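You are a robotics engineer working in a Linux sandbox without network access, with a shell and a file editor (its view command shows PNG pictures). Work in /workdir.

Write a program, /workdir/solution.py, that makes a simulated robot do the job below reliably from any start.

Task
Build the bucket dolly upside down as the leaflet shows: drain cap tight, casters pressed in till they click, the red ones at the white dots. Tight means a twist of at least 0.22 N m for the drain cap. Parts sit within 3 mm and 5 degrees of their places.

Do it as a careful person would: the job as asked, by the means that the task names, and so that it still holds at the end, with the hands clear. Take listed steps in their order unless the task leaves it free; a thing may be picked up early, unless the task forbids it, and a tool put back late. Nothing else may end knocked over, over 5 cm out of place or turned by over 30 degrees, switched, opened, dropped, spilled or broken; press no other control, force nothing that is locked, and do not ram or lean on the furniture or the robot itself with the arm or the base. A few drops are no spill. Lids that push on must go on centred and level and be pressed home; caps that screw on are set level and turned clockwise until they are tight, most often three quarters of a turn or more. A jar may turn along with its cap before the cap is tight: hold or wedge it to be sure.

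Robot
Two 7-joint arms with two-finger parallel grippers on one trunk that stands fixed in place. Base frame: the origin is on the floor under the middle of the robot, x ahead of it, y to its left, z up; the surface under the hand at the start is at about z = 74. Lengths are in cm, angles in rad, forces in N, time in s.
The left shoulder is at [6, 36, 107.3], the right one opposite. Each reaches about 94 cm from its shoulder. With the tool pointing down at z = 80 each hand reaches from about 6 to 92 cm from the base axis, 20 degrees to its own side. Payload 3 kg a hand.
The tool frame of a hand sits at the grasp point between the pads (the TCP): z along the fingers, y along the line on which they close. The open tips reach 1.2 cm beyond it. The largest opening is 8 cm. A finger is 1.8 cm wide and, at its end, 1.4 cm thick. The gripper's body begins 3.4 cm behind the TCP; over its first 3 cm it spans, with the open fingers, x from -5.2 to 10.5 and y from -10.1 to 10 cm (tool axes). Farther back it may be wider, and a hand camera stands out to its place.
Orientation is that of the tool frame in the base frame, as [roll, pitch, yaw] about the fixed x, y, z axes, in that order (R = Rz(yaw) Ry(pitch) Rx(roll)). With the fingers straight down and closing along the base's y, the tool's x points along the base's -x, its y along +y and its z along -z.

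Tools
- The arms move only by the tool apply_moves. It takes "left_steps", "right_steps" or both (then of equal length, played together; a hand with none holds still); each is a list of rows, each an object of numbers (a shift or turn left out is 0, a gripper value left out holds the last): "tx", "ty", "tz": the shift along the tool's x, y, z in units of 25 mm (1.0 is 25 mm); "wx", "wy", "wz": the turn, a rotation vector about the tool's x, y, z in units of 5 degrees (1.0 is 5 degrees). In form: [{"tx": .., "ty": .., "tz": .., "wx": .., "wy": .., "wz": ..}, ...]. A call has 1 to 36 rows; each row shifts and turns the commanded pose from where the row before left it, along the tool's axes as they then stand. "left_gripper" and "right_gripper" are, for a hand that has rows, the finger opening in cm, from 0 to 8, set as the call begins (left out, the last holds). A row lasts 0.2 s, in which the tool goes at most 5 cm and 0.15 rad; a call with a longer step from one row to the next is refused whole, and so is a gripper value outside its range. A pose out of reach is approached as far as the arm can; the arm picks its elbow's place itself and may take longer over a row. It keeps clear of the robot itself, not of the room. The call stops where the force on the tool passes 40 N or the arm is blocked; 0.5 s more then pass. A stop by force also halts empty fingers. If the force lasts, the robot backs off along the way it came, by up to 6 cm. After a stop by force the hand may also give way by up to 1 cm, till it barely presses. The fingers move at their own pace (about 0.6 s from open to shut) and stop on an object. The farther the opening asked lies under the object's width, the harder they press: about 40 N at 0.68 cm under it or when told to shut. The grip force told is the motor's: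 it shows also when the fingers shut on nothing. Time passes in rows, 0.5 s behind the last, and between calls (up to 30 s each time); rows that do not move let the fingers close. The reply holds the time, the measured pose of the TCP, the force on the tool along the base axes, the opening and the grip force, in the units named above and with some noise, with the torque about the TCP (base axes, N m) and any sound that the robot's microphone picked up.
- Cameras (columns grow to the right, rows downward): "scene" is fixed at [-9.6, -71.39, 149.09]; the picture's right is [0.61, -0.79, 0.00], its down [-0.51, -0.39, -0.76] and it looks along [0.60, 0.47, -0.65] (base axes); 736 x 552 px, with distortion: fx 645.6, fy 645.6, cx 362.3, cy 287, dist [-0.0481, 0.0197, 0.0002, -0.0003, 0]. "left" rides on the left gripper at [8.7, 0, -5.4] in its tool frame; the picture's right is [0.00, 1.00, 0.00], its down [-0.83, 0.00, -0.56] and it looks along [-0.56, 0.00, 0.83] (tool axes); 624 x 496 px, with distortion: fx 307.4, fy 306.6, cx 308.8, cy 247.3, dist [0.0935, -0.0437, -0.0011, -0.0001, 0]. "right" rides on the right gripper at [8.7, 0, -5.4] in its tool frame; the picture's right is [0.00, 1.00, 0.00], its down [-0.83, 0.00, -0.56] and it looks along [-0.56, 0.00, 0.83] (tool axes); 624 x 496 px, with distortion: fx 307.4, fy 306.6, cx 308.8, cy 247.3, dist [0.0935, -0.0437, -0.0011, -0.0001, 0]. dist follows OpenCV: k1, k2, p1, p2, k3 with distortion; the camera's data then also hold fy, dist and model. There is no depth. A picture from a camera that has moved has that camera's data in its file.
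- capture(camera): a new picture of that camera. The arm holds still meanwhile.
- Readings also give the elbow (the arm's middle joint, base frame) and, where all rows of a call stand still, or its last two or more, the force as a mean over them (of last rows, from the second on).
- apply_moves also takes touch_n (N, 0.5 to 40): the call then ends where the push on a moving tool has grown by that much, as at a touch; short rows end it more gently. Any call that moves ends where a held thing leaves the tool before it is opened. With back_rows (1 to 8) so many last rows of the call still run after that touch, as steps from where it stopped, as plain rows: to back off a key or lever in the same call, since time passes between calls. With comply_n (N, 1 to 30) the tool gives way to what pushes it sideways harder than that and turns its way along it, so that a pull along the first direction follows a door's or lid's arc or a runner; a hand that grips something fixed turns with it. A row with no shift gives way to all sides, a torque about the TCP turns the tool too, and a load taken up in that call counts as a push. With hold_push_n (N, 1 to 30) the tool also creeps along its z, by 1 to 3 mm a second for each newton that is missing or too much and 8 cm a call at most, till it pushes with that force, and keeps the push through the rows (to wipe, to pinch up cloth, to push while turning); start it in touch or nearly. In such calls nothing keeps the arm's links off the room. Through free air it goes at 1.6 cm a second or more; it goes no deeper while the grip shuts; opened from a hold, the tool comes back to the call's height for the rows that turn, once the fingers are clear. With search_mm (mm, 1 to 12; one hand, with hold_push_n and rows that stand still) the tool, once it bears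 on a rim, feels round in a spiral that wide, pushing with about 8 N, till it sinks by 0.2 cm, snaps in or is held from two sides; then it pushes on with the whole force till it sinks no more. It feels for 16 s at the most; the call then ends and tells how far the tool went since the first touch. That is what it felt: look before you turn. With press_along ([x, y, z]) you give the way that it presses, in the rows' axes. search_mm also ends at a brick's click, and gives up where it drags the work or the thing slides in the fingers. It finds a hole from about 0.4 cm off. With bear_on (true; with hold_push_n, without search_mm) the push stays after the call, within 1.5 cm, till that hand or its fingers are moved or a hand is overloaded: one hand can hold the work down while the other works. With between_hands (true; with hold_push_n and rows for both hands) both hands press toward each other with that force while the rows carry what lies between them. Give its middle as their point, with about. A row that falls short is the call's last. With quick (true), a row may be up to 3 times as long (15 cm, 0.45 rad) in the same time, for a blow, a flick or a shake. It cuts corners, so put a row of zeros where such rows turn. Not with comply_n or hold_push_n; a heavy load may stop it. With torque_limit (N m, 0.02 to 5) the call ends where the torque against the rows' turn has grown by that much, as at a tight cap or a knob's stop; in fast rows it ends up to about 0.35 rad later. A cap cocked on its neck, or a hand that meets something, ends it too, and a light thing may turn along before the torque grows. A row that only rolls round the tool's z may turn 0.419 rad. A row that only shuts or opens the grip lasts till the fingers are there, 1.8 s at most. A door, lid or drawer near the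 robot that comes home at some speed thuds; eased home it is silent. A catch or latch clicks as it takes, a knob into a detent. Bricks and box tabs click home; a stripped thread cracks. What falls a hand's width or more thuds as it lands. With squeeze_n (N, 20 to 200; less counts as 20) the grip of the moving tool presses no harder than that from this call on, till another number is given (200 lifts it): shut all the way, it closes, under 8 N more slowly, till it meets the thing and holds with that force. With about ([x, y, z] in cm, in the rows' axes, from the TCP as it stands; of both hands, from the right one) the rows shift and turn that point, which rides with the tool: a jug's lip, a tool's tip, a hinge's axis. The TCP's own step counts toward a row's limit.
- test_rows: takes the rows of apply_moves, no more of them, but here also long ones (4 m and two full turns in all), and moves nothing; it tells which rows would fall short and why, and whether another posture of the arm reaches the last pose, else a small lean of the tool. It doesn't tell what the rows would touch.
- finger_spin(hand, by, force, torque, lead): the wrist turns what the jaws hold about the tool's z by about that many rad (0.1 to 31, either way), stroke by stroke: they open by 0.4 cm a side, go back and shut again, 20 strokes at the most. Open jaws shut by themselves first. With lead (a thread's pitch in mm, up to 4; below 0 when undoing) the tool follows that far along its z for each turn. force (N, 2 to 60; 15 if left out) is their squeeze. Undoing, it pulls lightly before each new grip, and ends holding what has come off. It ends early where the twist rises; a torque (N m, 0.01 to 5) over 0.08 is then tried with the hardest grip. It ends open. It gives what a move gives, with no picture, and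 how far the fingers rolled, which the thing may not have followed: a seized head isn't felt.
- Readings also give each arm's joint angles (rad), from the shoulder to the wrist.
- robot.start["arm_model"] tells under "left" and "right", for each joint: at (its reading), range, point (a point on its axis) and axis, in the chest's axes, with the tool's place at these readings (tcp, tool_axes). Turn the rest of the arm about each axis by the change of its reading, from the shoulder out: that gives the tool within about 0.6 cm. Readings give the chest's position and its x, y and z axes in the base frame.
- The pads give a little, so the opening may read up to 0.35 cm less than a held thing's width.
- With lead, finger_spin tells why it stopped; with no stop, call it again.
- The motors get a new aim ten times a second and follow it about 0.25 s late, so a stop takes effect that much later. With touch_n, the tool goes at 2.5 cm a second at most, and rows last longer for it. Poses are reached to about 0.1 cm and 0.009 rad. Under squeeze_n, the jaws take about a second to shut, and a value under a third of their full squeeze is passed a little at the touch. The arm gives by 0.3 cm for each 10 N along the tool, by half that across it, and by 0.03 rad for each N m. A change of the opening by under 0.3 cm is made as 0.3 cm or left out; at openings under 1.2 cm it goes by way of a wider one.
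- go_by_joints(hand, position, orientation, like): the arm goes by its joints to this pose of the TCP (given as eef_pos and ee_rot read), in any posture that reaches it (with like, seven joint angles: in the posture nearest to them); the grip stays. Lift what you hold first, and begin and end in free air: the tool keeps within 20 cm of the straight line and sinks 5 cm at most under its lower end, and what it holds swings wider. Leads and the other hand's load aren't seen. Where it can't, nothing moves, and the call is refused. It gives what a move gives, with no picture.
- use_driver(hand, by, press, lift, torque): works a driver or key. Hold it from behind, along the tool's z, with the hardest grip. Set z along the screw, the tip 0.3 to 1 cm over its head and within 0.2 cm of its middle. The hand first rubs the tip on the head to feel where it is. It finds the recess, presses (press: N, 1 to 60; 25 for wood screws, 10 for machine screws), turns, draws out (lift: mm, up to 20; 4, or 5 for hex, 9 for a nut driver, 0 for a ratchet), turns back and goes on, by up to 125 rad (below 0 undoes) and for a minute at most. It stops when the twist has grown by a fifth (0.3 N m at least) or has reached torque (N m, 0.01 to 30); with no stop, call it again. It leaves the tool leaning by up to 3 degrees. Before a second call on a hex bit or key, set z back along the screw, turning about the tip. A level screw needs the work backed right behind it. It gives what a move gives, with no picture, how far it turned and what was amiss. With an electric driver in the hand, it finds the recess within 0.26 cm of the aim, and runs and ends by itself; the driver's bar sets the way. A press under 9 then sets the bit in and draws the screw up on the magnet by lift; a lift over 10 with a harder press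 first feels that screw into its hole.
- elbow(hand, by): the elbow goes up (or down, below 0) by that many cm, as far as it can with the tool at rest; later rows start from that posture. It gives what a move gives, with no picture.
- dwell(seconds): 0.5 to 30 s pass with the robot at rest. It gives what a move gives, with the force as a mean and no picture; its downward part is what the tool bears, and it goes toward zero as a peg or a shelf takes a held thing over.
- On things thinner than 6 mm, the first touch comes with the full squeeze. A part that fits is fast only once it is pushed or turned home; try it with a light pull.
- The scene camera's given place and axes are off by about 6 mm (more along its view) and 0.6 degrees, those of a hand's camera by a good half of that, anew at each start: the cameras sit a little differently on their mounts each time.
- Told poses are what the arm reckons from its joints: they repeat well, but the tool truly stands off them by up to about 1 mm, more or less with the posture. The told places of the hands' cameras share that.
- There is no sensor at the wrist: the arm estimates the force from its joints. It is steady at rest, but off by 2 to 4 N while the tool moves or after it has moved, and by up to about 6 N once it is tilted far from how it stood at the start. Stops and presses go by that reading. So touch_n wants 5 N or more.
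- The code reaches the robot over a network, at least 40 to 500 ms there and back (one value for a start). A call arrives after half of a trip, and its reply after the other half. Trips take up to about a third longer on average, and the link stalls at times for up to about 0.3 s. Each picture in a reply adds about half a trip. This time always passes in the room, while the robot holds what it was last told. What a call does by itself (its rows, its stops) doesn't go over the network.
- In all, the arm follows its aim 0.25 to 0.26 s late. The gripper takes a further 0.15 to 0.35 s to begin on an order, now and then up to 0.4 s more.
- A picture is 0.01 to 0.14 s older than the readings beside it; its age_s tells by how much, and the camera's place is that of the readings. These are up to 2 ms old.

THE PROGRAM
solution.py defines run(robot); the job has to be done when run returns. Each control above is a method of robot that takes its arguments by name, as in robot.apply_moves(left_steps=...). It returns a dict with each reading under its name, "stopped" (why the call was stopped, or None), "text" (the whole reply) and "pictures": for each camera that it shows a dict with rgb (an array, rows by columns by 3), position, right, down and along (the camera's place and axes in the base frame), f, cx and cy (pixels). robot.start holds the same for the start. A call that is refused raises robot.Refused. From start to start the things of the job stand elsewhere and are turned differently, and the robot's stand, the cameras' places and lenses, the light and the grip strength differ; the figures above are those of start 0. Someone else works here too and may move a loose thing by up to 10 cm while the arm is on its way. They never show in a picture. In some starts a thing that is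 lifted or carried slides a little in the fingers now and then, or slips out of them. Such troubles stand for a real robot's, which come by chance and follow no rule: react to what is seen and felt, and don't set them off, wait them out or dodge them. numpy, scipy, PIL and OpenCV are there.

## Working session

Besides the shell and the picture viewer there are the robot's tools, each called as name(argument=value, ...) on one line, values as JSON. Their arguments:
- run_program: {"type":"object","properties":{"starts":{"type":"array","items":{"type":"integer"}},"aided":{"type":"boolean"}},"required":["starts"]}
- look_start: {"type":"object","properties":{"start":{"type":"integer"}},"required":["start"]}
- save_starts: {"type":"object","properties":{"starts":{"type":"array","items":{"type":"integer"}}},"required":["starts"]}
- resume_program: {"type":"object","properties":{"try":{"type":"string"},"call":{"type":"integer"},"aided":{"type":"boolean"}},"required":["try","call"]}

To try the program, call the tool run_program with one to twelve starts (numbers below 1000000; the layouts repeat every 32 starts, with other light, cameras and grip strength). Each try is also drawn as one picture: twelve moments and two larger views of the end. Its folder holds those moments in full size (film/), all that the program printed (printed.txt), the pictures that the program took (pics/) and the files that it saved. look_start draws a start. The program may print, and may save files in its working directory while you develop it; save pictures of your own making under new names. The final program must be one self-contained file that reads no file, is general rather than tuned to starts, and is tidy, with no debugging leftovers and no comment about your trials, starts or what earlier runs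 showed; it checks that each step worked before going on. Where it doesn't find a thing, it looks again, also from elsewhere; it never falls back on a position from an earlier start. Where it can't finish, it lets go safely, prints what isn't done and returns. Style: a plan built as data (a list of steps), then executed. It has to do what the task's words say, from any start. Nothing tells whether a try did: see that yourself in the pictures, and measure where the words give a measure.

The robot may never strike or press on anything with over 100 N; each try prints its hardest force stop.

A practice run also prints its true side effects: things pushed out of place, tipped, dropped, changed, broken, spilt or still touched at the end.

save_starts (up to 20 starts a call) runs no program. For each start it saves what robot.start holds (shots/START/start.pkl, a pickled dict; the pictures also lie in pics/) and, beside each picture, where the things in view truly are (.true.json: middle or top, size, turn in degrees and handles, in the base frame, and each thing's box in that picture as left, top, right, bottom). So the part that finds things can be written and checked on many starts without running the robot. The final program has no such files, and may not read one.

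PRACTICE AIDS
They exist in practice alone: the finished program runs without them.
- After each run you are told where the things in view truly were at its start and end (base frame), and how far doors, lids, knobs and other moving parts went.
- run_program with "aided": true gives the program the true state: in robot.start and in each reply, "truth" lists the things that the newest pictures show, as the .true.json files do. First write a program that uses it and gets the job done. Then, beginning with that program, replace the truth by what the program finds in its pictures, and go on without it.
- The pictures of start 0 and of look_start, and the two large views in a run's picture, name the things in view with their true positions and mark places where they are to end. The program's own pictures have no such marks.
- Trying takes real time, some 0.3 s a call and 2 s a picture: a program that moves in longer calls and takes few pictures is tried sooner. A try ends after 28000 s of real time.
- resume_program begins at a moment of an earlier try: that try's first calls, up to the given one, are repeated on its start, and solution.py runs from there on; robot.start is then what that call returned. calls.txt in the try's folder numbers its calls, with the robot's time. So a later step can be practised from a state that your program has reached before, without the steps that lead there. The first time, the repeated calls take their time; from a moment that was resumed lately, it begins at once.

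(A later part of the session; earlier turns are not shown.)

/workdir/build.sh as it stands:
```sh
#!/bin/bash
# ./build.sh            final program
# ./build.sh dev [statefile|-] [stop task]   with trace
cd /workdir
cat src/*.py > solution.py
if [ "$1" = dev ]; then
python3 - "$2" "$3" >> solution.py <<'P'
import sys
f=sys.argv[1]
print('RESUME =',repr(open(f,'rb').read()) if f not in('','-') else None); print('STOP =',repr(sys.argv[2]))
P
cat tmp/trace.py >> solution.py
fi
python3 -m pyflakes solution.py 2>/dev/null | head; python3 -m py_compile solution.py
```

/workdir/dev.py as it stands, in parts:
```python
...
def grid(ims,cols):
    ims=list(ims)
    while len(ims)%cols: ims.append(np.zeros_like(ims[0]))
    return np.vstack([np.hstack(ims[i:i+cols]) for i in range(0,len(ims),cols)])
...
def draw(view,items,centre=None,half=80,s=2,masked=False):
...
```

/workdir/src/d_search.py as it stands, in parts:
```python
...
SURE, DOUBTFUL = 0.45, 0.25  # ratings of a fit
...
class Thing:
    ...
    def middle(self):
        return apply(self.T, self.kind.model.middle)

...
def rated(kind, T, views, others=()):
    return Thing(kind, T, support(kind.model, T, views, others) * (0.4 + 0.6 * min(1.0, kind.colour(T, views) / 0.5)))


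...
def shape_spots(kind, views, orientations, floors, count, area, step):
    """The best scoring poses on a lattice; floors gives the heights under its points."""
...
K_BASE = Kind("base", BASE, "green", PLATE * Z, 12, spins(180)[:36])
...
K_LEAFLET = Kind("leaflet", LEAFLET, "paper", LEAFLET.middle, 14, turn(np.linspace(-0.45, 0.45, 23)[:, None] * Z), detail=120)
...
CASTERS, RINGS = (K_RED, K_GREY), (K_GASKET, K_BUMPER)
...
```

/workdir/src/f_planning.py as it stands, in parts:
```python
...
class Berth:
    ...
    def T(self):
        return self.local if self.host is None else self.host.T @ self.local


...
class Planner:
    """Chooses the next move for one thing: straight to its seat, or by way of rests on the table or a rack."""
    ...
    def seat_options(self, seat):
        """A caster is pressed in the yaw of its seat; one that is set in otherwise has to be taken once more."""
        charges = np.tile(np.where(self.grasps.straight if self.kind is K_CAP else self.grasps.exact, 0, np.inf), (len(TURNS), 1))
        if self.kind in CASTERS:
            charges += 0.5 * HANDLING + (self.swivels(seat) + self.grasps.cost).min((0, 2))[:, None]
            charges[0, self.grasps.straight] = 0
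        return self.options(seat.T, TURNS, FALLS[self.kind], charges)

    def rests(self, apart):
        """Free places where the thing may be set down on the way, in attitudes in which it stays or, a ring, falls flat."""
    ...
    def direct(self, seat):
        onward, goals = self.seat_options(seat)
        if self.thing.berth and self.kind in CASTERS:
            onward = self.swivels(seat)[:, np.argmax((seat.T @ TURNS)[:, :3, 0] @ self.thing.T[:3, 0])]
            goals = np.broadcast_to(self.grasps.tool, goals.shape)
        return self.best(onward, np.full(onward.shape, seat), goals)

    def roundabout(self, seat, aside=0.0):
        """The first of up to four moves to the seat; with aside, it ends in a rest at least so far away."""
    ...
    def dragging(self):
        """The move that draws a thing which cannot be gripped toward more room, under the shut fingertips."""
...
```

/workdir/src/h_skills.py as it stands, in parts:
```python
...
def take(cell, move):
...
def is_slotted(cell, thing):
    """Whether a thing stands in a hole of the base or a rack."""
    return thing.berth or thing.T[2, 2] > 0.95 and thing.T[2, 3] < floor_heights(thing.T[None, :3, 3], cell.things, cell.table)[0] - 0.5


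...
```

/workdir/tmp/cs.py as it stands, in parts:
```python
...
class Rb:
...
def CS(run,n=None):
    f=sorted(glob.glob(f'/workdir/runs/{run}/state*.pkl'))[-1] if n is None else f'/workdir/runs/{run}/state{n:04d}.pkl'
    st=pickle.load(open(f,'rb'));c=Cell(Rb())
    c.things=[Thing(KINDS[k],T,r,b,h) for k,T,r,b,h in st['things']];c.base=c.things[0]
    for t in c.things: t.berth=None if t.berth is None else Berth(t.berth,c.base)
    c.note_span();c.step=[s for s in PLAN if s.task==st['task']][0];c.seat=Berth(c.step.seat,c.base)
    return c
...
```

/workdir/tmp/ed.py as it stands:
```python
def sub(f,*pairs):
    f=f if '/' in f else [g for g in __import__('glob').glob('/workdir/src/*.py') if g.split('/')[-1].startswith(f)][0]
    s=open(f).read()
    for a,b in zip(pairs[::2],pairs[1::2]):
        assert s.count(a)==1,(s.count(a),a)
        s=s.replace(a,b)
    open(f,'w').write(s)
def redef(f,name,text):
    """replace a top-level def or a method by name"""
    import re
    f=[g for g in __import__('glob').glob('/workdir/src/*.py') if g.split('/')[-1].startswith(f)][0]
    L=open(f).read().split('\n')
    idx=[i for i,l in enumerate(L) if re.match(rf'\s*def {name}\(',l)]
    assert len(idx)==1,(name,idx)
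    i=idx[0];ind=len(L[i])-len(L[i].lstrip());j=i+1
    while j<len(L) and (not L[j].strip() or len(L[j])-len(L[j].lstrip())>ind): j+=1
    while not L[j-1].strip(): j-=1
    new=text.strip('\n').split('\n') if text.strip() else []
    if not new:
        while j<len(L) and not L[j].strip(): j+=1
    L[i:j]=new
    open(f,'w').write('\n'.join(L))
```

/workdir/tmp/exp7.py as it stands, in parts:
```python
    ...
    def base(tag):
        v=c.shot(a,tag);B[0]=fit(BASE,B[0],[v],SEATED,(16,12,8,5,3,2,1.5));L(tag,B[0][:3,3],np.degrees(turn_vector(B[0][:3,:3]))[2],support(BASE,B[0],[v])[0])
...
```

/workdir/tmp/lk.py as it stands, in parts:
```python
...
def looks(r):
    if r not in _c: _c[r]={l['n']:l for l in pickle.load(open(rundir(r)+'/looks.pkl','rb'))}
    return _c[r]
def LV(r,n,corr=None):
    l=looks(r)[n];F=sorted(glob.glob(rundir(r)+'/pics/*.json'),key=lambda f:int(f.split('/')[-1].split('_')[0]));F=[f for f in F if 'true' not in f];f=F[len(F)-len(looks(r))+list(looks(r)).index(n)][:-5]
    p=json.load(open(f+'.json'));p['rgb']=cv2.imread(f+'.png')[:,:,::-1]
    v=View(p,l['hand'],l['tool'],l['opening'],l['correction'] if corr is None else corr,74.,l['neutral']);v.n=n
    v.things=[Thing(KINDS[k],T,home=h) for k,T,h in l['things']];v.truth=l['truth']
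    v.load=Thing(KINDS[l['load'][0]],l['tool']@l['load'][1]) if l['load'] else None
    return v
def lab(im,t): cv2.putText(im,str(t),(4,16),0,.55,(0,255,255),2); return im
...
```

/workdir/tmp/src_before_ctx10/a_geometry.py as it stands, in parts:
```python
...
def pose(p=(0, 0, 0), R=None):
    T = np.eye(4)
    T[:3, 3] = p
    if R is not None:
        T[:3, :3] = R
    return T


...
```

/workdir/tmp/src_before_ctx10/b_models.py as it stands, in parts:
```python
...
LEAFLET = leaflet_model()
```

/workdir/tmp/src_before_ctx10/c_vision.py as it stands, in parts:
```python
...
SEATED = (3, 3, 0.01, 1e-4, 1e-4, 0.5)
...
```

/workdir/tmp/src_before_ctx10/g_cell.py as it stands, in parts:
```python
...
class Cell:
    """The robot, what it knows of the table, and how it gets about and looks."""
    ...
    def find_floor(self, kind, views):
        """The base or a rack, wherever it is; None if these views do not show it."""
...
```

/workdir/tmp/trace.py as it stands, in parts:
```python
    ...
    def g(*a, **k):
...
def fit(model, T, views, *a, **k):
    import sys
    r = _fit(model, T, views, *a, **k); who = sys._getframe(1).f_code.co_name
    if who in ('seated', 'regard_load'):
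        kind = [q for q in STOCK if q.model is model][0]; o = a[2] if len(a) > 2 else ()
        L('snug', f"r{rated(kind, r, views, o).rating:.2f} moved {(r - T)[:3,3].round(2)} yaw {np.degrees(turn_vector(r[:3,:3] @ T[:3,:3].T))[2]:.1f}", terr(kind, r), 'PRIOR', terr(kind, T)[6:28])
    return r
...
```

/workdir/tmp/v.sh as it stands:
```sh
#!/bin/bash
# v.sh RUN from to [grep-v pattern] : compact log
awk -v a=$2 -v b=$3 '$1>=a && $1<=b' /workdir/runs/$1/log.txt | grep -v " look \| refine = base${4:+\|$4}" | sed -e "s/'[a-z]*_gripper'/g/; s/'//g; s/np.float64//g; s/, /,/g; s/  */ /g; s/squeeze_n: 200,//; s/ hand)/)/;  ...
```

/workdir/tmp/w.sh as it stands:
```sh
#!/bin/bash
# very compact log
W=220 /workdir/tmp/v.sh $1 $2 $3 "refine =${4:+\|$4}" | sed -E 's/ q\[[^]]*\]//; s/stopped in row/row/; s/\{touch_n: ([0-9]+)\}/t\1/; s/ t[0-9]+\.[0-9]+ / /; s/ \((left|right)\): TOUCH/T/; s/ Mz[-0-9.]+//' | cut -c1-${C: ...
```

run_program(starts=[16,17,21,22,23,24], aided=true)

```text
start 16: the program ran to its end; ended at 1199 s after 620 calls; force stops 0; side effects: none; picture: runs/030_start16/film.png
truly, at the start (base frame, cm): rubber bumper middle [52.9, -32.3, 74.8], turned 102.0 degrees; caster sleeve middle [52.4, -43.4, 75.5], turned -86.0 degrees; rubber bumper middle [59.7, -44.5, 74.8], turned -95.0 degrees; caster sleeve middle [78.9, -30.8, 75.5], turned -118.0 degrees; rubber bumper middle [62.8, -32.2, 74.8], turned 179.0 degrees; caster sleeve middle [68.8, -31.4, 75.5], turned 106.0 degrees; rubber bumper middle [88.7, -32.7, 74.8], turned 134.0 degrees; caster sleeve middle [68.1, -48.9, 75.5], turned 169.0 degrees; rubber bumper middle [72.1, -42.3, 74.8], turned 119.0 degrees; caster sleeve middle [73.9, -54.1, 75.5], turned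 66.0 degrees; drain strainer middle [89.1, -8.3, 75.2], turned -103.0 degrees; drain gasket middle [54.0, -52.8, 74.4], turned 66.0 degrees; plain caster middle [51.5, 44.7, 75.5], turned 57.0 degrees; plain caster middle [67.4, 48.1, 75.5], turned 87.0 degrees; braked caster middle [64.0, 24.9, 78.8], turned -90.0 degrees; braked caster middle [88.8, 31.8, 75.5], turned -157.0 degrees
truly, at the end (base frame, cm): rubber bumper middle [83.6, -0.1, 78.2], turned -165.0 degrees; caster sleeve middle [83.6, 0.0, 79.5], turned -125.0 degrees; caster sleeve middle [74.0, -13.7, 79.5], turned -126.0 degrees; rubber bumper middle [73.5, 13.3, 78.2], turned 137.0 degrees; rubber bumper middle [74.0, -13.8, 78.2], turned -172.0 degrees; rubber bumper middle [57.7, 7.9, 78.2], turned 162.0 degrees; drain gasket middle [69.4, -0.2, 77.8], turned 146.0 degrees; plain caster middle [74.0, -15.0, 83.1], turned -89.0 degrees; plain caster middle [73.5, 12.0, 83.1], turned -89.0 degrees; braked caster middle [57.7, 6.3, 83.1], turned -89.0 degrees; braked caster middle [58.0, -10.4, 83.1], turned -89.0 degrees; plain caster middle [83.6, -1.3, 83.1], turned -88.0 degrees; drain cap middle [69.4, -0.3, 80.1], turned -126.0 degrees
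The dolly is built.

start 17: the program ran to its end; ended at 1191 s after 568 calls; force stops 0; side effects: none; picture: runs/030_start17/film.png
truly, at the start (base frame, cm): rubber bumper middle [42.7, -38.9, 74.8], turned -100.0 degrees; caster sleeve middle [40.1, -16.6, 75.5], turned 15.0 degrees; rubber bumper middle [46.1, -57.5, 74.8], turned -141.0 degrees; caster sleeve middle [70.5, -43.5, 75.5], turned 35.0 degrees; rubber bumper middle [62.0, -54.8, 74.8], turned 38.0 degrees; caster sleeve middle [80.9, -25.3, 75.5], turned -83.0 degrees; rubber bumper middle [52.0, -45.0, 74.8], turned -81.0 degrees; caster sleeve middle [75.8, -30.7, 75.5], turned 70.0 degrees; rubber bumper middle [61.6, -36.4, 74.8], turned 149.0 degrees; caster sleeve middle [44.9, -49.2, 75.5], turned -99.0 degrees; drain strainer middle [81.2, -33.3, 75.2], turned -127.0 degrees; drain gasket middle [81.0, -45.1, 74.4], turned 158.0 degrees; plain caster middle [41.7, 29.1, 75.5], turned -41.0 degrees; plain caster middle [58.1, 33.6, 78.3], turned -109.0 degrees; braked caster middle [50.7, 12.9, 75.5], turned 129.0 degrees; braked caster middle [73.9, 39.1, 75.5], turned -155.0 degrees
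truly, at the end (base frame, cm): rubber bumper middle [61.5, -19.4, 78.2], turned -172.0 degrees; rubber bumper middle [46.0, -13.0, 78.2], turned -90.0 degrees; caster sleeve middle [61.5, -19.4, 79.5], turned -73.0 degrees; rubber bumper middle [63.6, 7.6, 78.2], turned -88.0 degrees; plain caster middle [61.4, -20.6, 83.1], turned -95.0 degrees; plain caster middle [72.2, -7.9, 83.1], turned -94.0 degrees; braked caster middle [47.2, 2.1, 83.1], turned -94.0 degrees; plain caster middle [63.5, 6.3, 83.1], turned -94.0 degrees
The dolly is built.

start 21: the program ran to its end; ended at 1445 s after 722 calls; force stops 0; side effects: none; picture: runs/030_start21/film.png
truly, at the start (base frame, cm): rubber bumper middle [46.0, -38.0, 74.8], turned -90.0 degrees; caster sleeve middle [40.1, -38.9, 75.5], turned -102.0 degrees; rubber bumper middle [49.8, -46.6, 74.8], turned 100.0 degrees; caster sleeve middle [43.1, -45.5, 75.5], turned -35.0 degrees; rubber bumper middle [54.5, -35.3, 74.8], turned 139.0 degrees; caster sleeve middle [78.7, -8.8, 75.5], turned 127.0 degrees; rubber bumper middle [61.3, -50.3, 74.8], turned 40.0 degrees; caster sleeve middle [78.8, -21.1, 75.5], turned 6.0 degrees; rubber bumper middle [44.5, -59.1, 74.8], turned -158.0 degrees; caster sleeve middle [75.1, -49.8, 75.5], turned 53.0 degrees; drain strainer middle [81.1, -36.4, 75.2], turned 113.0 degrees; drain gasket middle [65.5, -39.2, 74.4], turned 65.0 degrees; plain caster middle [40.5, 27.1, 75.5], turned 68.0 degrees; plain caster middle [63.8, 46.0, 75.5], turned 48.0 degrees; braked caster middle [54.0, 19.9, 78.8], turned -90.0 degrees; braked caster middle [69.0, 28.9, 78.8], turned -90.0 degrees
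truly, at the end (base frame, cm): rubber bumper middle [63.3, -19.0, 78.2], turned -157.0 degrees; caster sleeve middle [63.3, -19.0, 79.5], turned -73.0 degrees; rubber bumper middle [47.2, -14.5, 78.2], turned 116.0 degrees; rubber bumper middle [62.3, 8.0, 78.2], turned 166.0 degrees; rubber bumper middle [72.6, -5.2, 78.2], turned -9.0 degrees; rubber bumper middle [46.6, 2.1, 78.2], turned -71.0 degrees; drain gasket middle [58.4, -5.7, 77.8], turned 50.0 degrees; plain caster middle [62.3, 6.7, 83.1], turned -88.0 degrees; plain caster middle [72.6, -6.4, 83.1], turned -88.0 degrees; braked caster middle [47.3, -16.1, 83.1], turned -88.0 degrees; braked caster middle [46.6, 0.6, 83.1], turned -88.0 degrees; plain caster middle [63.4, -20.3, 83.1], turned -87.0 degrees; drain cap middle [58.4, -5.7, 80.1], turned -96.0 degrees
Mishap: the base is not to be seen.
Mishap: the right hand was stopped on its way: stopped in row 4 (right hand): the held thing left the tool; the commanded pose is now the measured one.
Mishap: a grey caster did not come away: stopped in row 6 (right hand): the held thing left the tool; the commanded pose is now the measured one.
The dolly is built.

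start 22: the program ran to its end; ended at 1374 s after 577 calls; force stops 0; side effects: none; picture: runs/030_start22/film.png
truly, at the start (base frame, cm): rubber bumper middle [48.8, -24.0, 74.8], turned -20.0 degrees; caster sleeve middle [40.7, -22.2, 75.5], turned -177.0 degrees; rubber bumper middle [80.5, -29.1, 74.8], turned 23.0 degrees; caster sleeve middle [46.8, -17.9, 75.5], turned 110.0 degrees; rubber bumper middle [55.9, -38.4, 74.8], turned 8.0 degrees; caster sleeve middle [79.7, -13.3, 75.5], turned 177.0 degrees; rubber bumper middle [42.3, -41.6, 74.8], turned 88.0 degrees; caster sleeve middle [34.9, -3.6, 75.5], turned 7.0 degrees; rubber bumper middle [78.5, -5.8, 74.8], turned -5.0 degrees; caster sleeve middle [38.1, -32.2, 75.5], turned 134.0 degrees; drain strainer middle [71.6, -30.3, 75.2], turned -41.0 degrees; drain gasket middle [60.0, -22.9, 74.4], turned -81.0 degrees; plain caster middle [35.7, 46.1, 75.5], turned 142.0 degrees; plain caster middle [58.7, 54.8, 75.5], turned 37.0 degrees; braked caster middle [50.0, 31.1, 78.3], turned 83.0 degrees; braked caster middle [70.0, 39.3, 75.5], turned 129.0 degrees
truly, at the end (base frame, cm): rubber bumper middle [67.2, 8.6, 78.2], turned 11.0 degrees; caster sleeve middle [67.2, 8.7, 79.5], turned -144.0 degrees; rubber bumper middle [57.6, 22.3, 78.2], turned 31.0 degrees; caster sleeve middle [57.5, 22.3, 79.5], turned 153.0 degrees; rubber bumper middle [41.3, 0.6, 78.2], turned 54.0 degrees; rubber bumper middle [57.2, -4.7, 78.2], turned 41.0 degrees; caster sleeve middle [57.2, -4.7, 79.5], turned 59.0 degrees; rubber bumper middle [41.6, 17.4, 78.2], turned -29.0 degrees; drain gasket middle [53.1, 8.9, 77.8], turned 19.0 degrees; plain caster middle [57.2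, -6.0, 83.1], turned -90.0 degrees; plain caster middle [57.5, 21.0, 83.1], turned -91.0 degrees; braked caster middle [41.5, 15.8, 83.1], turned -91.0 degrees; braked caster middle [41.4, -0.9, 83.1], turned -90.0 degrees; plain caster middle [67.1, 7.4, 83.1], turned -91.0 degrees; drain cap middle [52.9, 8.8, 80.1], turned -115.0 degrees; brass pump head middle [54.0, -86.0, 75.2], turned -93.0 degrees
The dolly is built.

start 23: the program ran to its end; ended at 1615 s after 679 calls; force stops 0; side effects: none; picture: runs/030_start23/film.png
truly, at the start (base frame, cm): rubber bumper middle [59.5, -46.1, 74.8], turned -114.0 degrees; caster sleeve middle [37.2, -25.4, 75.5], turned 75.0 degrees; rubber bumper middle [39.1, -37.0, 74.8], turned 77.0 degrees; caster sleeve middle [36.8, -16.1, 75.5], turned 74.0 degrees; rubber bumper middle [51.5, -27.4, 74.8], turned 173.0 degrees; caster sleeve middle [58.3, -15.4, 75.5], turned 84.0 degrees; rubber bumper middle [51.0, -36.5, 74.8], turned -62.0 degrees; caster sleeve middle [59.3, -36.5, 75.5], turned -26.0 degrees; rubber bumper middle [62.4, -29.7, 74.8], turned -78.0 degrees; caster sleeve middle [73.1, -23.3, 75.5], turned 55.0 degrees; drain strainer middle [74.1, 6.1, 75.2], turned -158.0 degrees; drain gasket middle [43.6, -25.7, 74.4], turned -144.0 degrees; plain caster middle [41.1, 48.7, 75.5], turned 151.0 degrees; plain caster middle [54.0, 39.2, 78.8], turned -90.0 degrees; braked caster middle [49.0, 29.9, 78.8], turned -90.0 degrees; braked caster middle [72.3, 34.4, 75.5], turned 174.0 degrees
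truly, at the end (base frame, cm): rubber bumper middle [41.3, 11.5, 78.2], turned -142.0 degrees; caster sleeve middle [59.6, -8.4, 79.5], turned -8.0 degrees; rubber bumper middle [43.2, -5.1, 78.2], turned -123.0 degrees; caster sleeve middle [67.8, 6.0, 79.5], turned 114.0 degrees; rubber bumper middle [67.8, 6.0, 78.2], turned -122.0 degrees; caster sleeve middle [41.4, 11.5, 79.5], turned 85.0 degrees; rubber bumper middle [59.6, -8.5, 78.2], turned -53.0 degrees; caster sleeve middle [43.2, -5.1, 79.5], turned 8.0 degrees; rubber bumper middle [56.6, 18.4, 78.2], turned 56.0 degrees; caster sleeve middle [56.6, 18.4, 79.5], turned 96.0 degrees; drain gasket middle [53.7, 4.6, 77.8], turned -94.0 degrees; plain caster middle [59.7, -9.7, 83.1], turned -83.0 degrees; plain caster middle [68.0, 4.8, 83.1], turned -84.0 degrees; braked caster middle [41.6, 10.0, 83.1], turned -83.0 degrees; braked caster middle [43.4, -6.6, 83.1], turned -83.0 degrees; plain caster middle [56.7, 17.1, 83.1], turned -84.0 degrees
The dolly is built.

start 24: the program ran to its end; ended at 1550 s after 650 calls; force stops 0; side effects: none; picture: runs/030_start24/film.png
truly, at the start (base frame, cm): rubber bumper middle [41.2, -29.8, 74.8], turned -86.0 degrees; caster sleeve middle [56.2, -44.4, 75.5], turned -127.0 degrees; rubber bumper middle [40.5, -44.9, 74.8], turned 108.0 degrees; caster sleeve middle [49.6, -43.4, 75.5], turned 113.0 degrees; rubber bumper middle [83.6, -26.8, 74.8], turned 160.0 degrees; caster sleeve middle [35.1, -10.8, 75.5], turned 81.0 degrees; rubber bumper middle [72.3, -50.2, 74.8], turned -144.0 degrees; caster sleeve middle [62.3, -35.5, 75.5], turned -81.0 degrees; rubber bumper middle [54.1, -35.5, 74.8], turned -15.0 degrees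; caster sleeve middle [43.1, -21.0, 75.5], turned -28.0 degrees; drain strainer middle [54.1, -20.5, 75.2], turned 171.0 degrees; drain gasket middle [76.2, -40.3, 74.4], turned -107.0 degrees; plain caster middle [41.4, 44.7, 75.5], turned 24.0 degrees; plain caster middle [58.4, 45.9, 75.5], turned 64.0 degrees; braked caster middle [53.2, 18.2, 75.5], turned 33.0 degrees; braked caster middle [73.7, 38.1, 75.5], turned -176.0 degrees
truly, at the end (base frame, cm): rubber bumper middle [58.0, 11.7, 78.2], turned -1.0 degrees; caster sleeve middle [57.6, -15.4, 79.5], turned -102.0 degrees; rubber bumper middle [57.6, -15.4, 78.2], turned -129.0 degrees; rubber bumper middle [42.1, 6.8, 78.2], turned 115.0 degrees; caster sleeve middle [41.8, -10.0, 79.5], turned 62.0 degrees; rubber bumper middle [67.6, -2.0, 78.2], turned -104.0 degrees; caster sleeve middle [58.0, 11.6, 79.5], turned -42.0 degrees; rubber bumper middle [41.7, -10.0, 78.2], turned 23.0 degrees; caster sleeve middle [67.6, -2.0, 79.5], turned -1.0 degrees; drain gasket middle [53.4, -1.7, 77.8], turned -81.0 degrees; plain caster middle [41.4, 44.7, 75.5], turned 24.0 degrees; plain caster middle [58.4, 45.9, 75.5], turned 64.0 degrees; braked caster middle [42.0, 5.2, 83.1], turned -91.0 degrees; braked caster middle [73.7, 38.1, 75.5], turned -176.0 degrees; plain caster middle [59.0, 25.2, 78.8], turned -90.0 degrees; drain cap middle [53.4, -1.8, 80.1], turned -171.0 degrees
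Mishap: there is no way to take a red caster.
Mishap: there is no way to take a red caster.
Mishap: there is no way to take a red caster.
Mishap: there is no way to take a red caster.
Mishap: there is no way to take a red caster.
Mishap: there is no way to take a red caster.
Mishap: there is no way to take a red caster.
Mishap: there is no way to take a red caster.
Mishap: there is no way to take a red caster.
Mishap: there is no way to take a red caster.
Mishap: there is no way to take a red caster.
Mishap: there is no way to take a red caster.
Mishap: there is no way to take a red caster.
Mishap: there is no way to take a red caster.
Mishap: there is no way to take a red caster.
Mishap: there is no way to take a red caster.
Mishap: there is no way to take a red caster.
Mishap: there is no way to take a red caster.
Not done: red caster into socket 4; grey caster into socket 1; grey caster into socket 2; grey caster into socket 5
```

```bash
cd /workdir; grep "carry_out: \|MISHAP\|sighted: " runs/030_start24/log.txt | tail -48 | head -16 | cut -c1-170; OMP_NUM_THREADS=1 python3 tmp/cs.py 030_start24; tmp/w.sh 030_start21 1 40 | grep -v " \. " | head -20
```

```text
 346  carry_out: ===== sleeve into socket 4  real 853s cpu 103s
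 346   sighted: sleeve at [ 35.  -10.7  75.5] left cost 0.8 w2.49/3.79 lean 0,0 -> base [41.8 -9.7 77.9]
 362  carry_out: ===== sleeve into socket 5  real 901s cpu 106s
 362   sighted: sleeve at [ 56.2 -44.4  75.5] right cost 1.3 w2.49/3.79 lean 11,11 -> base [ 57.7 -14.7  77.9]
 382  carry_out: ===== red caster into socket 3  real 951s cpu 109s
 382   sighted: red caster at [53.2 18.4 75.5] right cost 18.4 w6.87/7.57 lean 0,0 -> table [ 80.4 -11.3  75.5]
 398  carry_out: ===== red caster into socket 3  real 987s cpu 112s
 398   sighted: red caster at [ 79.2 -16.6  75.5] right cost 15.7 w5.00/6.30 lean 0,0 -> table [ 80.4 -11.3  75.5]
 412  carry_out: ===== red caster into socket 3  real 1009s cpu 114s
 412   sighted: red caster at [ 79.5 -15.9  75.5] right cost 9.7 w5.00/6.30 lean 45,45 -> base [41.7  6.9 78.6]
 428  carry_out: ===== red caster into socket 3  real 1054s cpu 116s
 428   sighted: red caster at [41.   5.7 83.2] right cost 0.4 w3.00/4.30 lean 1,0 -> base [42.1  6.7 78.6]
 444  carry_out: ===== red caster into socket 4  real 1134s cpu 117s
 444   MISHAP there is no way to take a red caster
 444  carry_out: ===== red caster into socket 4  real 1134s cpu 118s
 457   MISHAP there is no way to take a red caster
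030_start24 red caster into socket 4 [41.8  -9.96 78.54] ((42, 85), (np.float64(-53.80674575549207), np.float64(50.19325424450793)))
 18 find_floor = None
 36 find_floor = base r0.58 [58.0,-6.5,74.0] up[-0.0,0.0,1.0] yaw-0.2 
 36 find_leaflet = leaflet r0.62 [85.79,-5.43,73.96] up[0.0,0.0,1.0] yaw-0.2 
```

View /workdir/runs/030_start24/film.png

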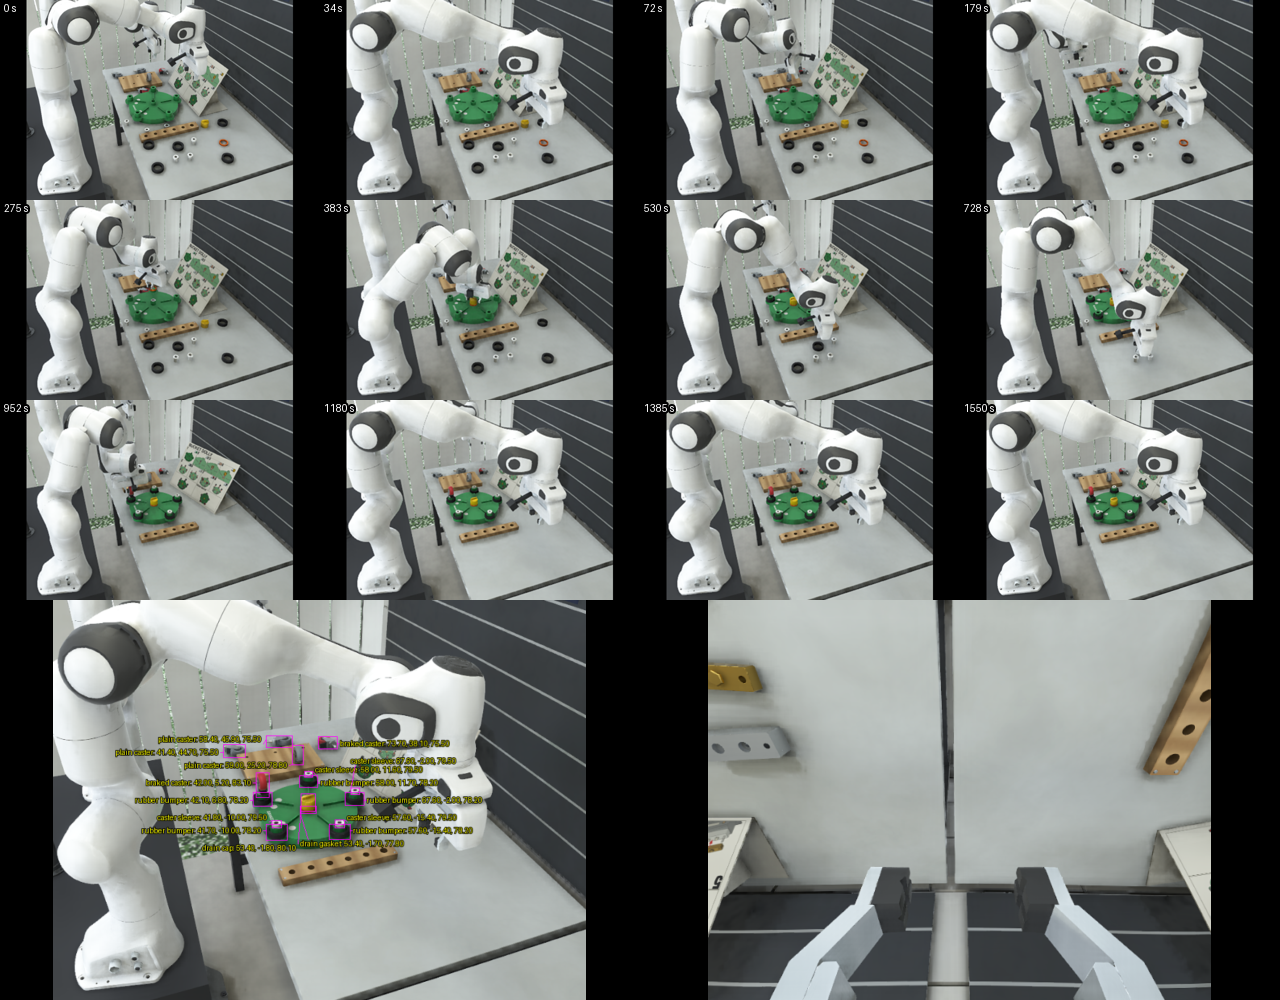

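```bash
cd /workdir; cat > tmp/t2.py <<'E'
import sys; sys.path.insert(0,'/workdir/tmp')
from cs import *
c=CS('030_start24',444);print(c.step.task,c.seat.T[:3,3],c.span)
for t in c.things: print(t.kind.name,t.middle.round(1),t.T[:3,2].round(2),t.home,bool(t.berth),round(t.rating,2)) if t.kind in CASTERS or not t.home else 0
for t in c.loose:
    if t.kind is c.step.kind:
        P=Planner(c,t);print('take',P.take.min(1),'n',np.isfinite(P.take).sum(1),'seat',P.seat_options(c.seat)[0].min(1),'rests',len(P.rests(0)), is_slotted(c,t))
        print(P.direct(c.seat).cost,P.roundabout(c.seat).cost,P.dragging().cost)
E
OMP_NUM_THREADS=1 python3 tmp/t2.py; tmp/w.sh 030_start24 428 470 | grep -v " \. " | cut -c1-150 | head -30;  tmp/w.sh 030_start24 1 90 | grep "examine\|find_all" | cut -c1-190 | head -20
```

```text
red caster into socket 4 [41.8  -9.96 78.54] ((42, 85), (np.float64(-53.80674575549207), np.float64(50.19325424450793)))
base [54.8 -1.8 77.1] [ 0. -0.  1.] False False 0.44
leaflet [80.5 25.5 87.2] [ 0. -0.  1.] False False 0.41
caster rack [53.9 30.1 75.4] [0. 0. 1.] False False 0.82
sleeve rack [ 54.  -24.5  75. ] [-0. -0.  1.] False False 0.94
grey caster [41.4 44.9 75.5] [ 0.41 -0.91  0.  ] False False 0.67
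grey caster [58.3 46.  75.5] [ 0.9  -0.44 -0.  ] False False 0.7
grey caster [58.9 25.3 78.9] [-0. -0.  1.] False False 0.52
red caster [42.   5.2 83. ] [-0.01 -0.01  1.  ] True True 0.51
 428 carry_out: ===== red caster into socket 3 real 1054s cpu 116s
 428 sighted: red caster at [41. 5.7 83.2] right cost 0.4 w3.00/4.30 lean 1,0 -> base [42.1 6.7 78.6]
 432 refit = [53.41,-1.79,73.99] up[0.0,-0.0,1.0] yaw-0.9 s0.77
 432 locate = True red caster r0.51 [42.17,6.62,78.76] up[-0.02,0.01,1.0] yaw-137.3 TRUTH d[0.06,-0.06,0.0] tilt0 yaw-137.0
 432 sighted = True
 432 take: 
 435 swivel: 
 444 carry_out: ===== red caster into socket 4 real 1134s cpu 117s
 444 MISHAP there is no way to take a red caster
 444 carry_out: ===== red caster into socket 4 real 1134s cpu 118s
 444 seek: [(red caster,1)]
 451 find_all = red caster [74. 38. 75.]r0.59
 451 examine: red caster r0.59 [75.52,33.86,75.5] up[-0.06,1.0,-0.0] yaw-176.3 TRUTH d[-0.0,0.09,-0.0] tilt91 yaw-176.0
 457 examine = red caster r0.62 [75.4,33.75,75.5] up[-0.05,1.0,-0.0] yaw-177.1 TRUTH d[-0.07,0.01,-0.0] tilt91 yaw-176.0
 457 MISHAP there is no way to take a red caster
 457 carry_out: ===== red caster into socket 4 real 1162s cpu 124s
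 457 seek: [(red caster,1)]
 463 find_all = red caster [74. 38. 75.]r0.53
 463 examine: red caster r0.53 [75.58,33.89,75.5] up[-0.07,1.0,-0.0] yaw-175.9 TRUTH d[0.02,0.11,-0.0] tilt91 yaw-176.0
 469 examine = red caster r0.65 [75.42,33.79,75.5] up[-0.06,1.0,-0.0] yaw-176.6 TRUTH d[-0.09,0.04,-0.0] tilt91 yaw-176.0
 469 MISHAP there is no way to take a red caster
 469 carry_out: ===== red caster into socket 4 real 1189s cpu 132s
 469 seek: [(red caster,1)]
 44 find_all = bumper [ 41. -45. 75.]r0.88 [ 72. -50. 75.]r0.84 [ 54. -35. 75.]r0.84 [ 84. -27. 75.]r0.83 [ 41. -30. 75.]r0.82 [74. 40. 75.]
 44 find_all = gasket [ 76. -40. 74.]r0.91
 44 find_all = drain cap [ 74. -25. 76.]r0.80
 44 find_all = red caster [74. 38. 75.]r0.64 [53. 18. 75.]r0.63
 44 examine: red caster r0.64 [75.35,33.82,75.5] up[-0.05,1.0,-0.0] yaw-177.3 TRUTH d[-0.1,0.09,-0.0] tilt91 yaw-176.0
 51 examine = red caster r0.63 [75.45,33.84,75.5] up[-0.06,1.0,-0.0] yaw-176.4 TRUTH d[-0.08,0.08,-0.0] tilt91 yaw-176.0
 51 examine: red caster r0.63 [49.51,21.29,75.5] up[0.53,-0.85,-0.0] yaw32.2 TRUTH d[-0.01,0.16,-0.0] tilt91 yaw33.0
 57 examine = red caster r0.69 [49.46,21.25,75.5] up[0.54,-0.84,-0.0] yaw32.9 TRUTH d[-0.03,0.16,-0.0] tilt91 yaw33.0
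 57 find_all = sleeve [ 50. -43. 75.]r0.78 [ 62. -36. 75.]r0.77 [ 56. -44. 75.]r0.76 [ 43. -21. 75.]r0.74 [ 35. -11. 75.]r0.65 [ 54. -20. 75
 57 find_all = strainer [ 54. -21. 75.]r0.73 [42. 43. 75.]r0.30 [60. 45. 75.]r0.28
 57 find_all = grey caster [41. 45. 76.]r0.69 [58. 46. 75.]r0.57 [59. 25. 79.]r0.51 [101. 58. 77.]r0.35
 57 examine: grey caster r0.69 [38.42,48.41,75.5] up[0.41,-0.91,-0.0] yaw24.0 TRUTH d[-0.01,0.17,0.0] tilt91 yaw24.0
 63 examine = grey caster r0.67 [38.42,48.39,75.5] up[0.41,-0.91,0.0] yaw24.0 TRUTH d[-0.01,0.15,0.0] tilt91 yaw24.0
 63 examine: grey caster r0.57 [53.79,46.88,75.5] up[0.9,-0.44,-0.0] yaw63.8 TRUTH d[-0.06,0.15,-0.0] tilt91 yaw64.0
 69 examine = grey caster r0.70 [53.77,46.84,75.5] up[0.9,-0.44,-0.0] yaw63.9 TRUTH d[-0.08,0.13,-0.0] tilt91 yaw64.0
 69 examine: grey caster r0.51 [58.95,26.61,74.42] up[0.0,0.0,1.0] yaw-90.4 
 75 examine = grey caster r0.52 [58.95,26.59,74.45] up[-0.0,-0.0,1.0] yaw-90.6 
```

```bash
cd /workdir; grep -h "find_leaflet\|find_floor = base" runs/030_start24/log.txt | cut -c1-130; for r in runs/02[249]* runs/030*; do echo -n "$(basename $r) "; grep -h "find_floor = base" $r/log.txt | head -1 | awk '{printf "%s %s %s | ",$5,$6$7,$8}'; grep -h "find_leaflet" $r/log.txt | tail -1 | sed 's/up\[[^]]*\]//' | cut -c28-100; done; OMP_NUM_THREADS=1 python3 - <<'E'
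import sys; sys.path.insert(0,'/workdir/tmp')
from lk import *
r='030_start24';ns=list(looks(r));th=LV(r,ns[30]).things
ims=[]
for n in ns[:8]:
    v=LV(r,n)
    if abs(v.eye[1])<45: ims.append(lab(cv2.resize(draw(v,[t.solid for t in th if t.kind is K_LEAFLET],s=1),(500,397)),n))
cv2.imwrite('tmp/a.png',grid(ims,3))
E
```

```text
  18  find_floor = base r0.44 [53.05, -1.09, 74.0] up[-0.0, -0.0, 1.0] yaw-0.2 
  18  find_leaflet = leaflet r0.53 [73.41, 4.48, 73.96] up[-0.0, 0.0, 1.0] yaw2.4 
  44  find_leaflet = leaflet r0.41 [72.46, 25.09, 73.96] up[0.0, -0.0, 1.0] yaw3.3 
022_start4 r0.50 [52.79,-1.06, 74.0] | t r0.59 [81.08, -7.61, 73.96]  yaw-1.6 
022_start5 r0.37 [57.47,-11.22, 74.0] | t r0.64 [87.13, -6.28, 73.96]  yaw-0.3 
022_start6 r0.31 [62.74,-1.55, 74.0] | t r0.64 [90.61, -1.17, 73.96]  yaw-0.2 
022_start7 r0.63 [62.84,8.84, 74.0] | t r0.47 [91.55, 28.54, 73.96]  yaw0.3 
022_start8 r0.48 [62.43,3.92, 73.99] | t r0.59 [88.07, 1.0, 73.96]  yaw1.2 
022_start9 r0.43 [57.88,-6.54, 74.0] | t r0.72 [85.56, -5.2, 73.96]  yaw-0.5 
024_start10 r0.43 [67.6,-6.2, 74.01] | t r0.63 [95.38, 1.78, 73.96]  yaw-4.2 
024_start11 r0.46 [62.97,-0.96, 74.0] | t r0.70 [90.17, 1.99, 73.96]  yaw-0.5 
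024_start12 r0.56 [58.16,3.99, 74.0] | t r0.59 [86.05, 4.02, 73.96]  yaw-2.7 
024_start13 r0.30 [68.62,-6.37, 74.0] | t r0.59 [95.37, -11.58, 73.96]  yaw1.4 
024_start14 r0.50 [63.34,-1.03, 74.0] | t r0.68 [91.34, -6.0, 73.96]  yaw-0.9 
024_start15 r0.46 [63.01,-6.18, 74.0] | t r0.60 [87.15, -0.4, 73.96]  yaw0.4 
029_start13 r0.30 [68.63,-6.38, 74.0] | t r0.61 [95.39, -11.61, 73.96]  yaw1.3 
029_start16 r0.46 [68.0,-0.61, 74.01] | t r0.67 [95.76, 3.81, 73.96]  yaw1.6 
029_start17 r0.31 [58.11,-6.36, 74.0] | t r0.50 [86.07, -7.96, 73.96]  yaw0.6 
029_start18 r0.48 [53.33,-1.44, 74.0] | t r0.42 [80.35, 8.19, 73.96]  yaw-2.9 
029_start19 r0.45 [58.02,-10.99, 74.0] | t r0.72 [85.14, -6.16, 73.96]  yaw-2.4 
029_start20 r0.47 [63.04,-6.35, 74.0] | t r0.76 [89.87, 6.34, 73.96]  yaw-6.5 
030_start16 r0.45 [68.0,-0.65, 74.01] | t r0.67 [95.88, 3.77, 73.96]  yaw1.8 
030_start17 r0.33 [58.07,-6.33, 74.0] | t r0.79 [86.04, -7.12, 73.96]  yaw0.6 
030_start21 r0.58 [58.0,-6.5, 74.0] | t r0.74 [85.91, -5.11, 73.96]  yaw0.4 
030_start22 r0.46 [52.58,8.69, 74.01] | t r0.69 [80.76, 20.56, 73.96]  yaw-1.6 
030_start23 r0.59 [53.02,3.26, 74.0] | t r0.68 [79.98, -5.56, 73.96]  yaw0.6 
030_start24 r0.44 [53.05,-1.09, 74.0] | t r0.41 [72.46, 25.09, 73.96]  yaw3.3 
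```

View /workdir/tmp/a.png

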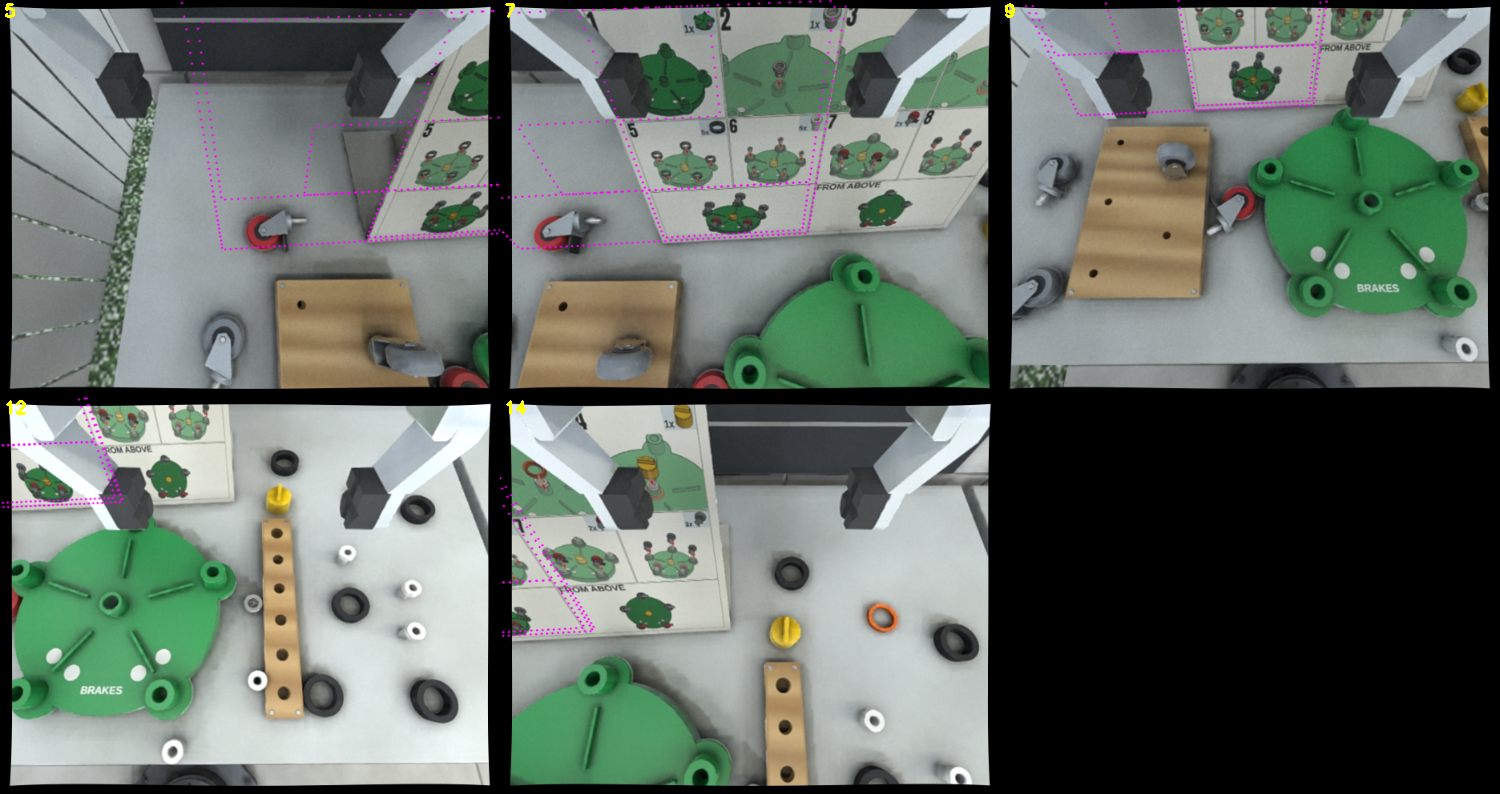

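```bash
cd /workdir; python3 - <<'E'
import sys; sys.path.insert(0,'/workdir/tmp')
from ed import *
redef('g','find_leaflet','''
    def find_leaflet(self, views):
        """The leaflet behind the base; as its panels repeat, the best fit is also tried shifted by whole panels."""
        area = ((self.base.T[0, 3] + 22, self.base.T[0, 3] + 46), (-30, 30))
        views = [view for view in views if abs(view.eye[1]) < 50]
        poses = shape_spots(K_LEAFLET, views, K_LEAFLET.usual, lambda p: np.full(len(p), self.table), 5, area, 1.3)
        for _ in range(3):
            fits = [rated(K_LEAFLET, fit(LEAFLET, T, views, SEATED, (8, 5, 3, 2)), views) for T in poses]
            found = max(fits, key=lambda thing: thing.rating, default=Thing(K_LEAFLET, pose(), 0))
            poses = [found.T @ pose(shift * Y) for shift in (0, 0.9, -0.9, 10.2, -10.2, 20.4, -20.4)]
        return found if found.rating > DOUBTFUL else None
''')
E
./build.sh dev; cat > tmp/t3.py <<'E'
import sys; sys.path.insert(0,'/workdir/tmp')
from cs import *
import time
for d in sorted(glob.glob('runs/02[249]*')+glob.glob('runs/030*')):
    r=d.split('/')[-1];ns=list(looks(r));V=[LV(r,n) for n in ns[:8]];c=Cell(Rb())
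    old=LV(r,ns[40]).things
    b=c.find_floor(K_BASE,V);c.base=b or old[0];t=time.time();f=c.find_leaflet(V)
    cor={h:[l for l in looks(r).values() if l['hand']==h][-1]['correction'] for h in ('left','right')}
    W=[LV(r,n,cor[looks(r)[n]['hand']]) for n in ns[:20]];g=c.find_leaflet(W)
    print(r,'base',round(b.rating,2) if b else None,'first',f.T[:2,3],round(f.rating,2),'second',g.T[:2,3],round(g.rating,2),'old',old[1].T[:2,3],round(time.time()-t),flush=True)
E
OMP_NUM_THREADS=1 python3 tmp/t3.py
```

```text
022_start4 base 0.5 first [80.79 -7.92] 0.61 second [81.06 -7.6 ] 0.58 old [81.08 -7.61] 14
022_start5 base 0.37 first [86.52 -6.66] 0.57 second [87.14 -6.02] 0.67 old [87.13 -6.28] 13
022_start6 base 0.31 first [90.52 -0.42] 0.57 second [90.58 -1.15] 0.64 old [90.61 -1.17] 14
022_start7 base 0.63 first [91.08  6.86] 0.54 second [91.6   7.27] 0.6 old [91.55 28.54] 12
022_start8 base 0.48 first [87.22  0.23] 0.63 second [88.05  0.42] 0.62 old [88.07  1.  ] 11
022_start9 base 0.43 first [85.13 -5.29] 0.82 second [85.56 -5.17] 0.72 old [85.56 -5.2 ] 13
024_start10 base 0.43 first [95.33  1.07] 0.66 second [95.38  1.52] 0.66 old [95.38  1.78] 14
024_start11 base 0.46 first [89.99  1.65] 0.66 second [90.16  1.94] 0.7 old [90.17  1.99] 15
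024_start12 base 0.56 first [86.02  3.99] 0.57 second [86.    3.89] 0.61 old [86.05  4.02] 14
024_start13 base 0.3 first [ 95.8  -11.45] 0.59 second [ 95.39 -11.67] 0.6 old [ 95.37 -11.58] 11
024_start14 base 0.5 first [91.15 -5.97] 0.71 second [91.32 -6.01] 0.67 old [91.34 -6.  ] 12
024_start15 base 0.46 first [87.12 -0.3 ] 0.54 second [87.14 -0.42] 0.59 old [87.15 -0.4 ] 15
029_start13 base 0.3 first [ 95.84 -11.46] 0.57 second [ 95.4  -11.67] 0.62 old [ 95.39 -11.61] 13
029_start16 base 0.46 first [95.44  3.67] 0.62 second [95.75  3.81] 0.66 old [95.76  3.81] 11
029_start17 base 0.31 first [85.88 -7.43] 0.52 second [86.01 -7.16] 0.77 old [86.07 -7.96] 10
029_start18 base 0.48 first [80.32  6.11] 0.52 second [80.27  7.  ] 0.58 old [80.35  8.19] 12
029_start19 base 0.45 first [85.27 -6.19] 0.62 second [85.13 -6.17] 0.71 old [85.14 -6.16] 11
029_start20 base 0.47 first [89.63  6.08] 0.59 second [89.87  6.36] 0.73 old [89.87  6.34] 10
030_start16 base 0.45 first [95.22  3.75] 0.63 second [95.88  3.81] 0.65 old [95.88  3.77] 10
030_start17 base 0.33 first [85.97 -7.43] 0.5 second [86.02 -7.14] 0.79 old [86.04 -7.12] 10
030_start21 base None first [85.55 -5.13] 0.62 second [85.82 -4.99] 0.65 old [85.91 -5.11] 10
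030_start22 base 0.46 first [80.21 19.67] 0.6 second [80.6  20.55] 0.65 old [80.76 20.56] 10
030_start23 base 0.59 first [79.56 -6.35] 0.52 second [79.97 -5.6 ] 0.68 old [79.98 -5.56] 10
030_start24 base 0.44 first [73.31  4.49] 0.51 second [73.46  4.02] 0.65 old [72.46 25.09] 9
```

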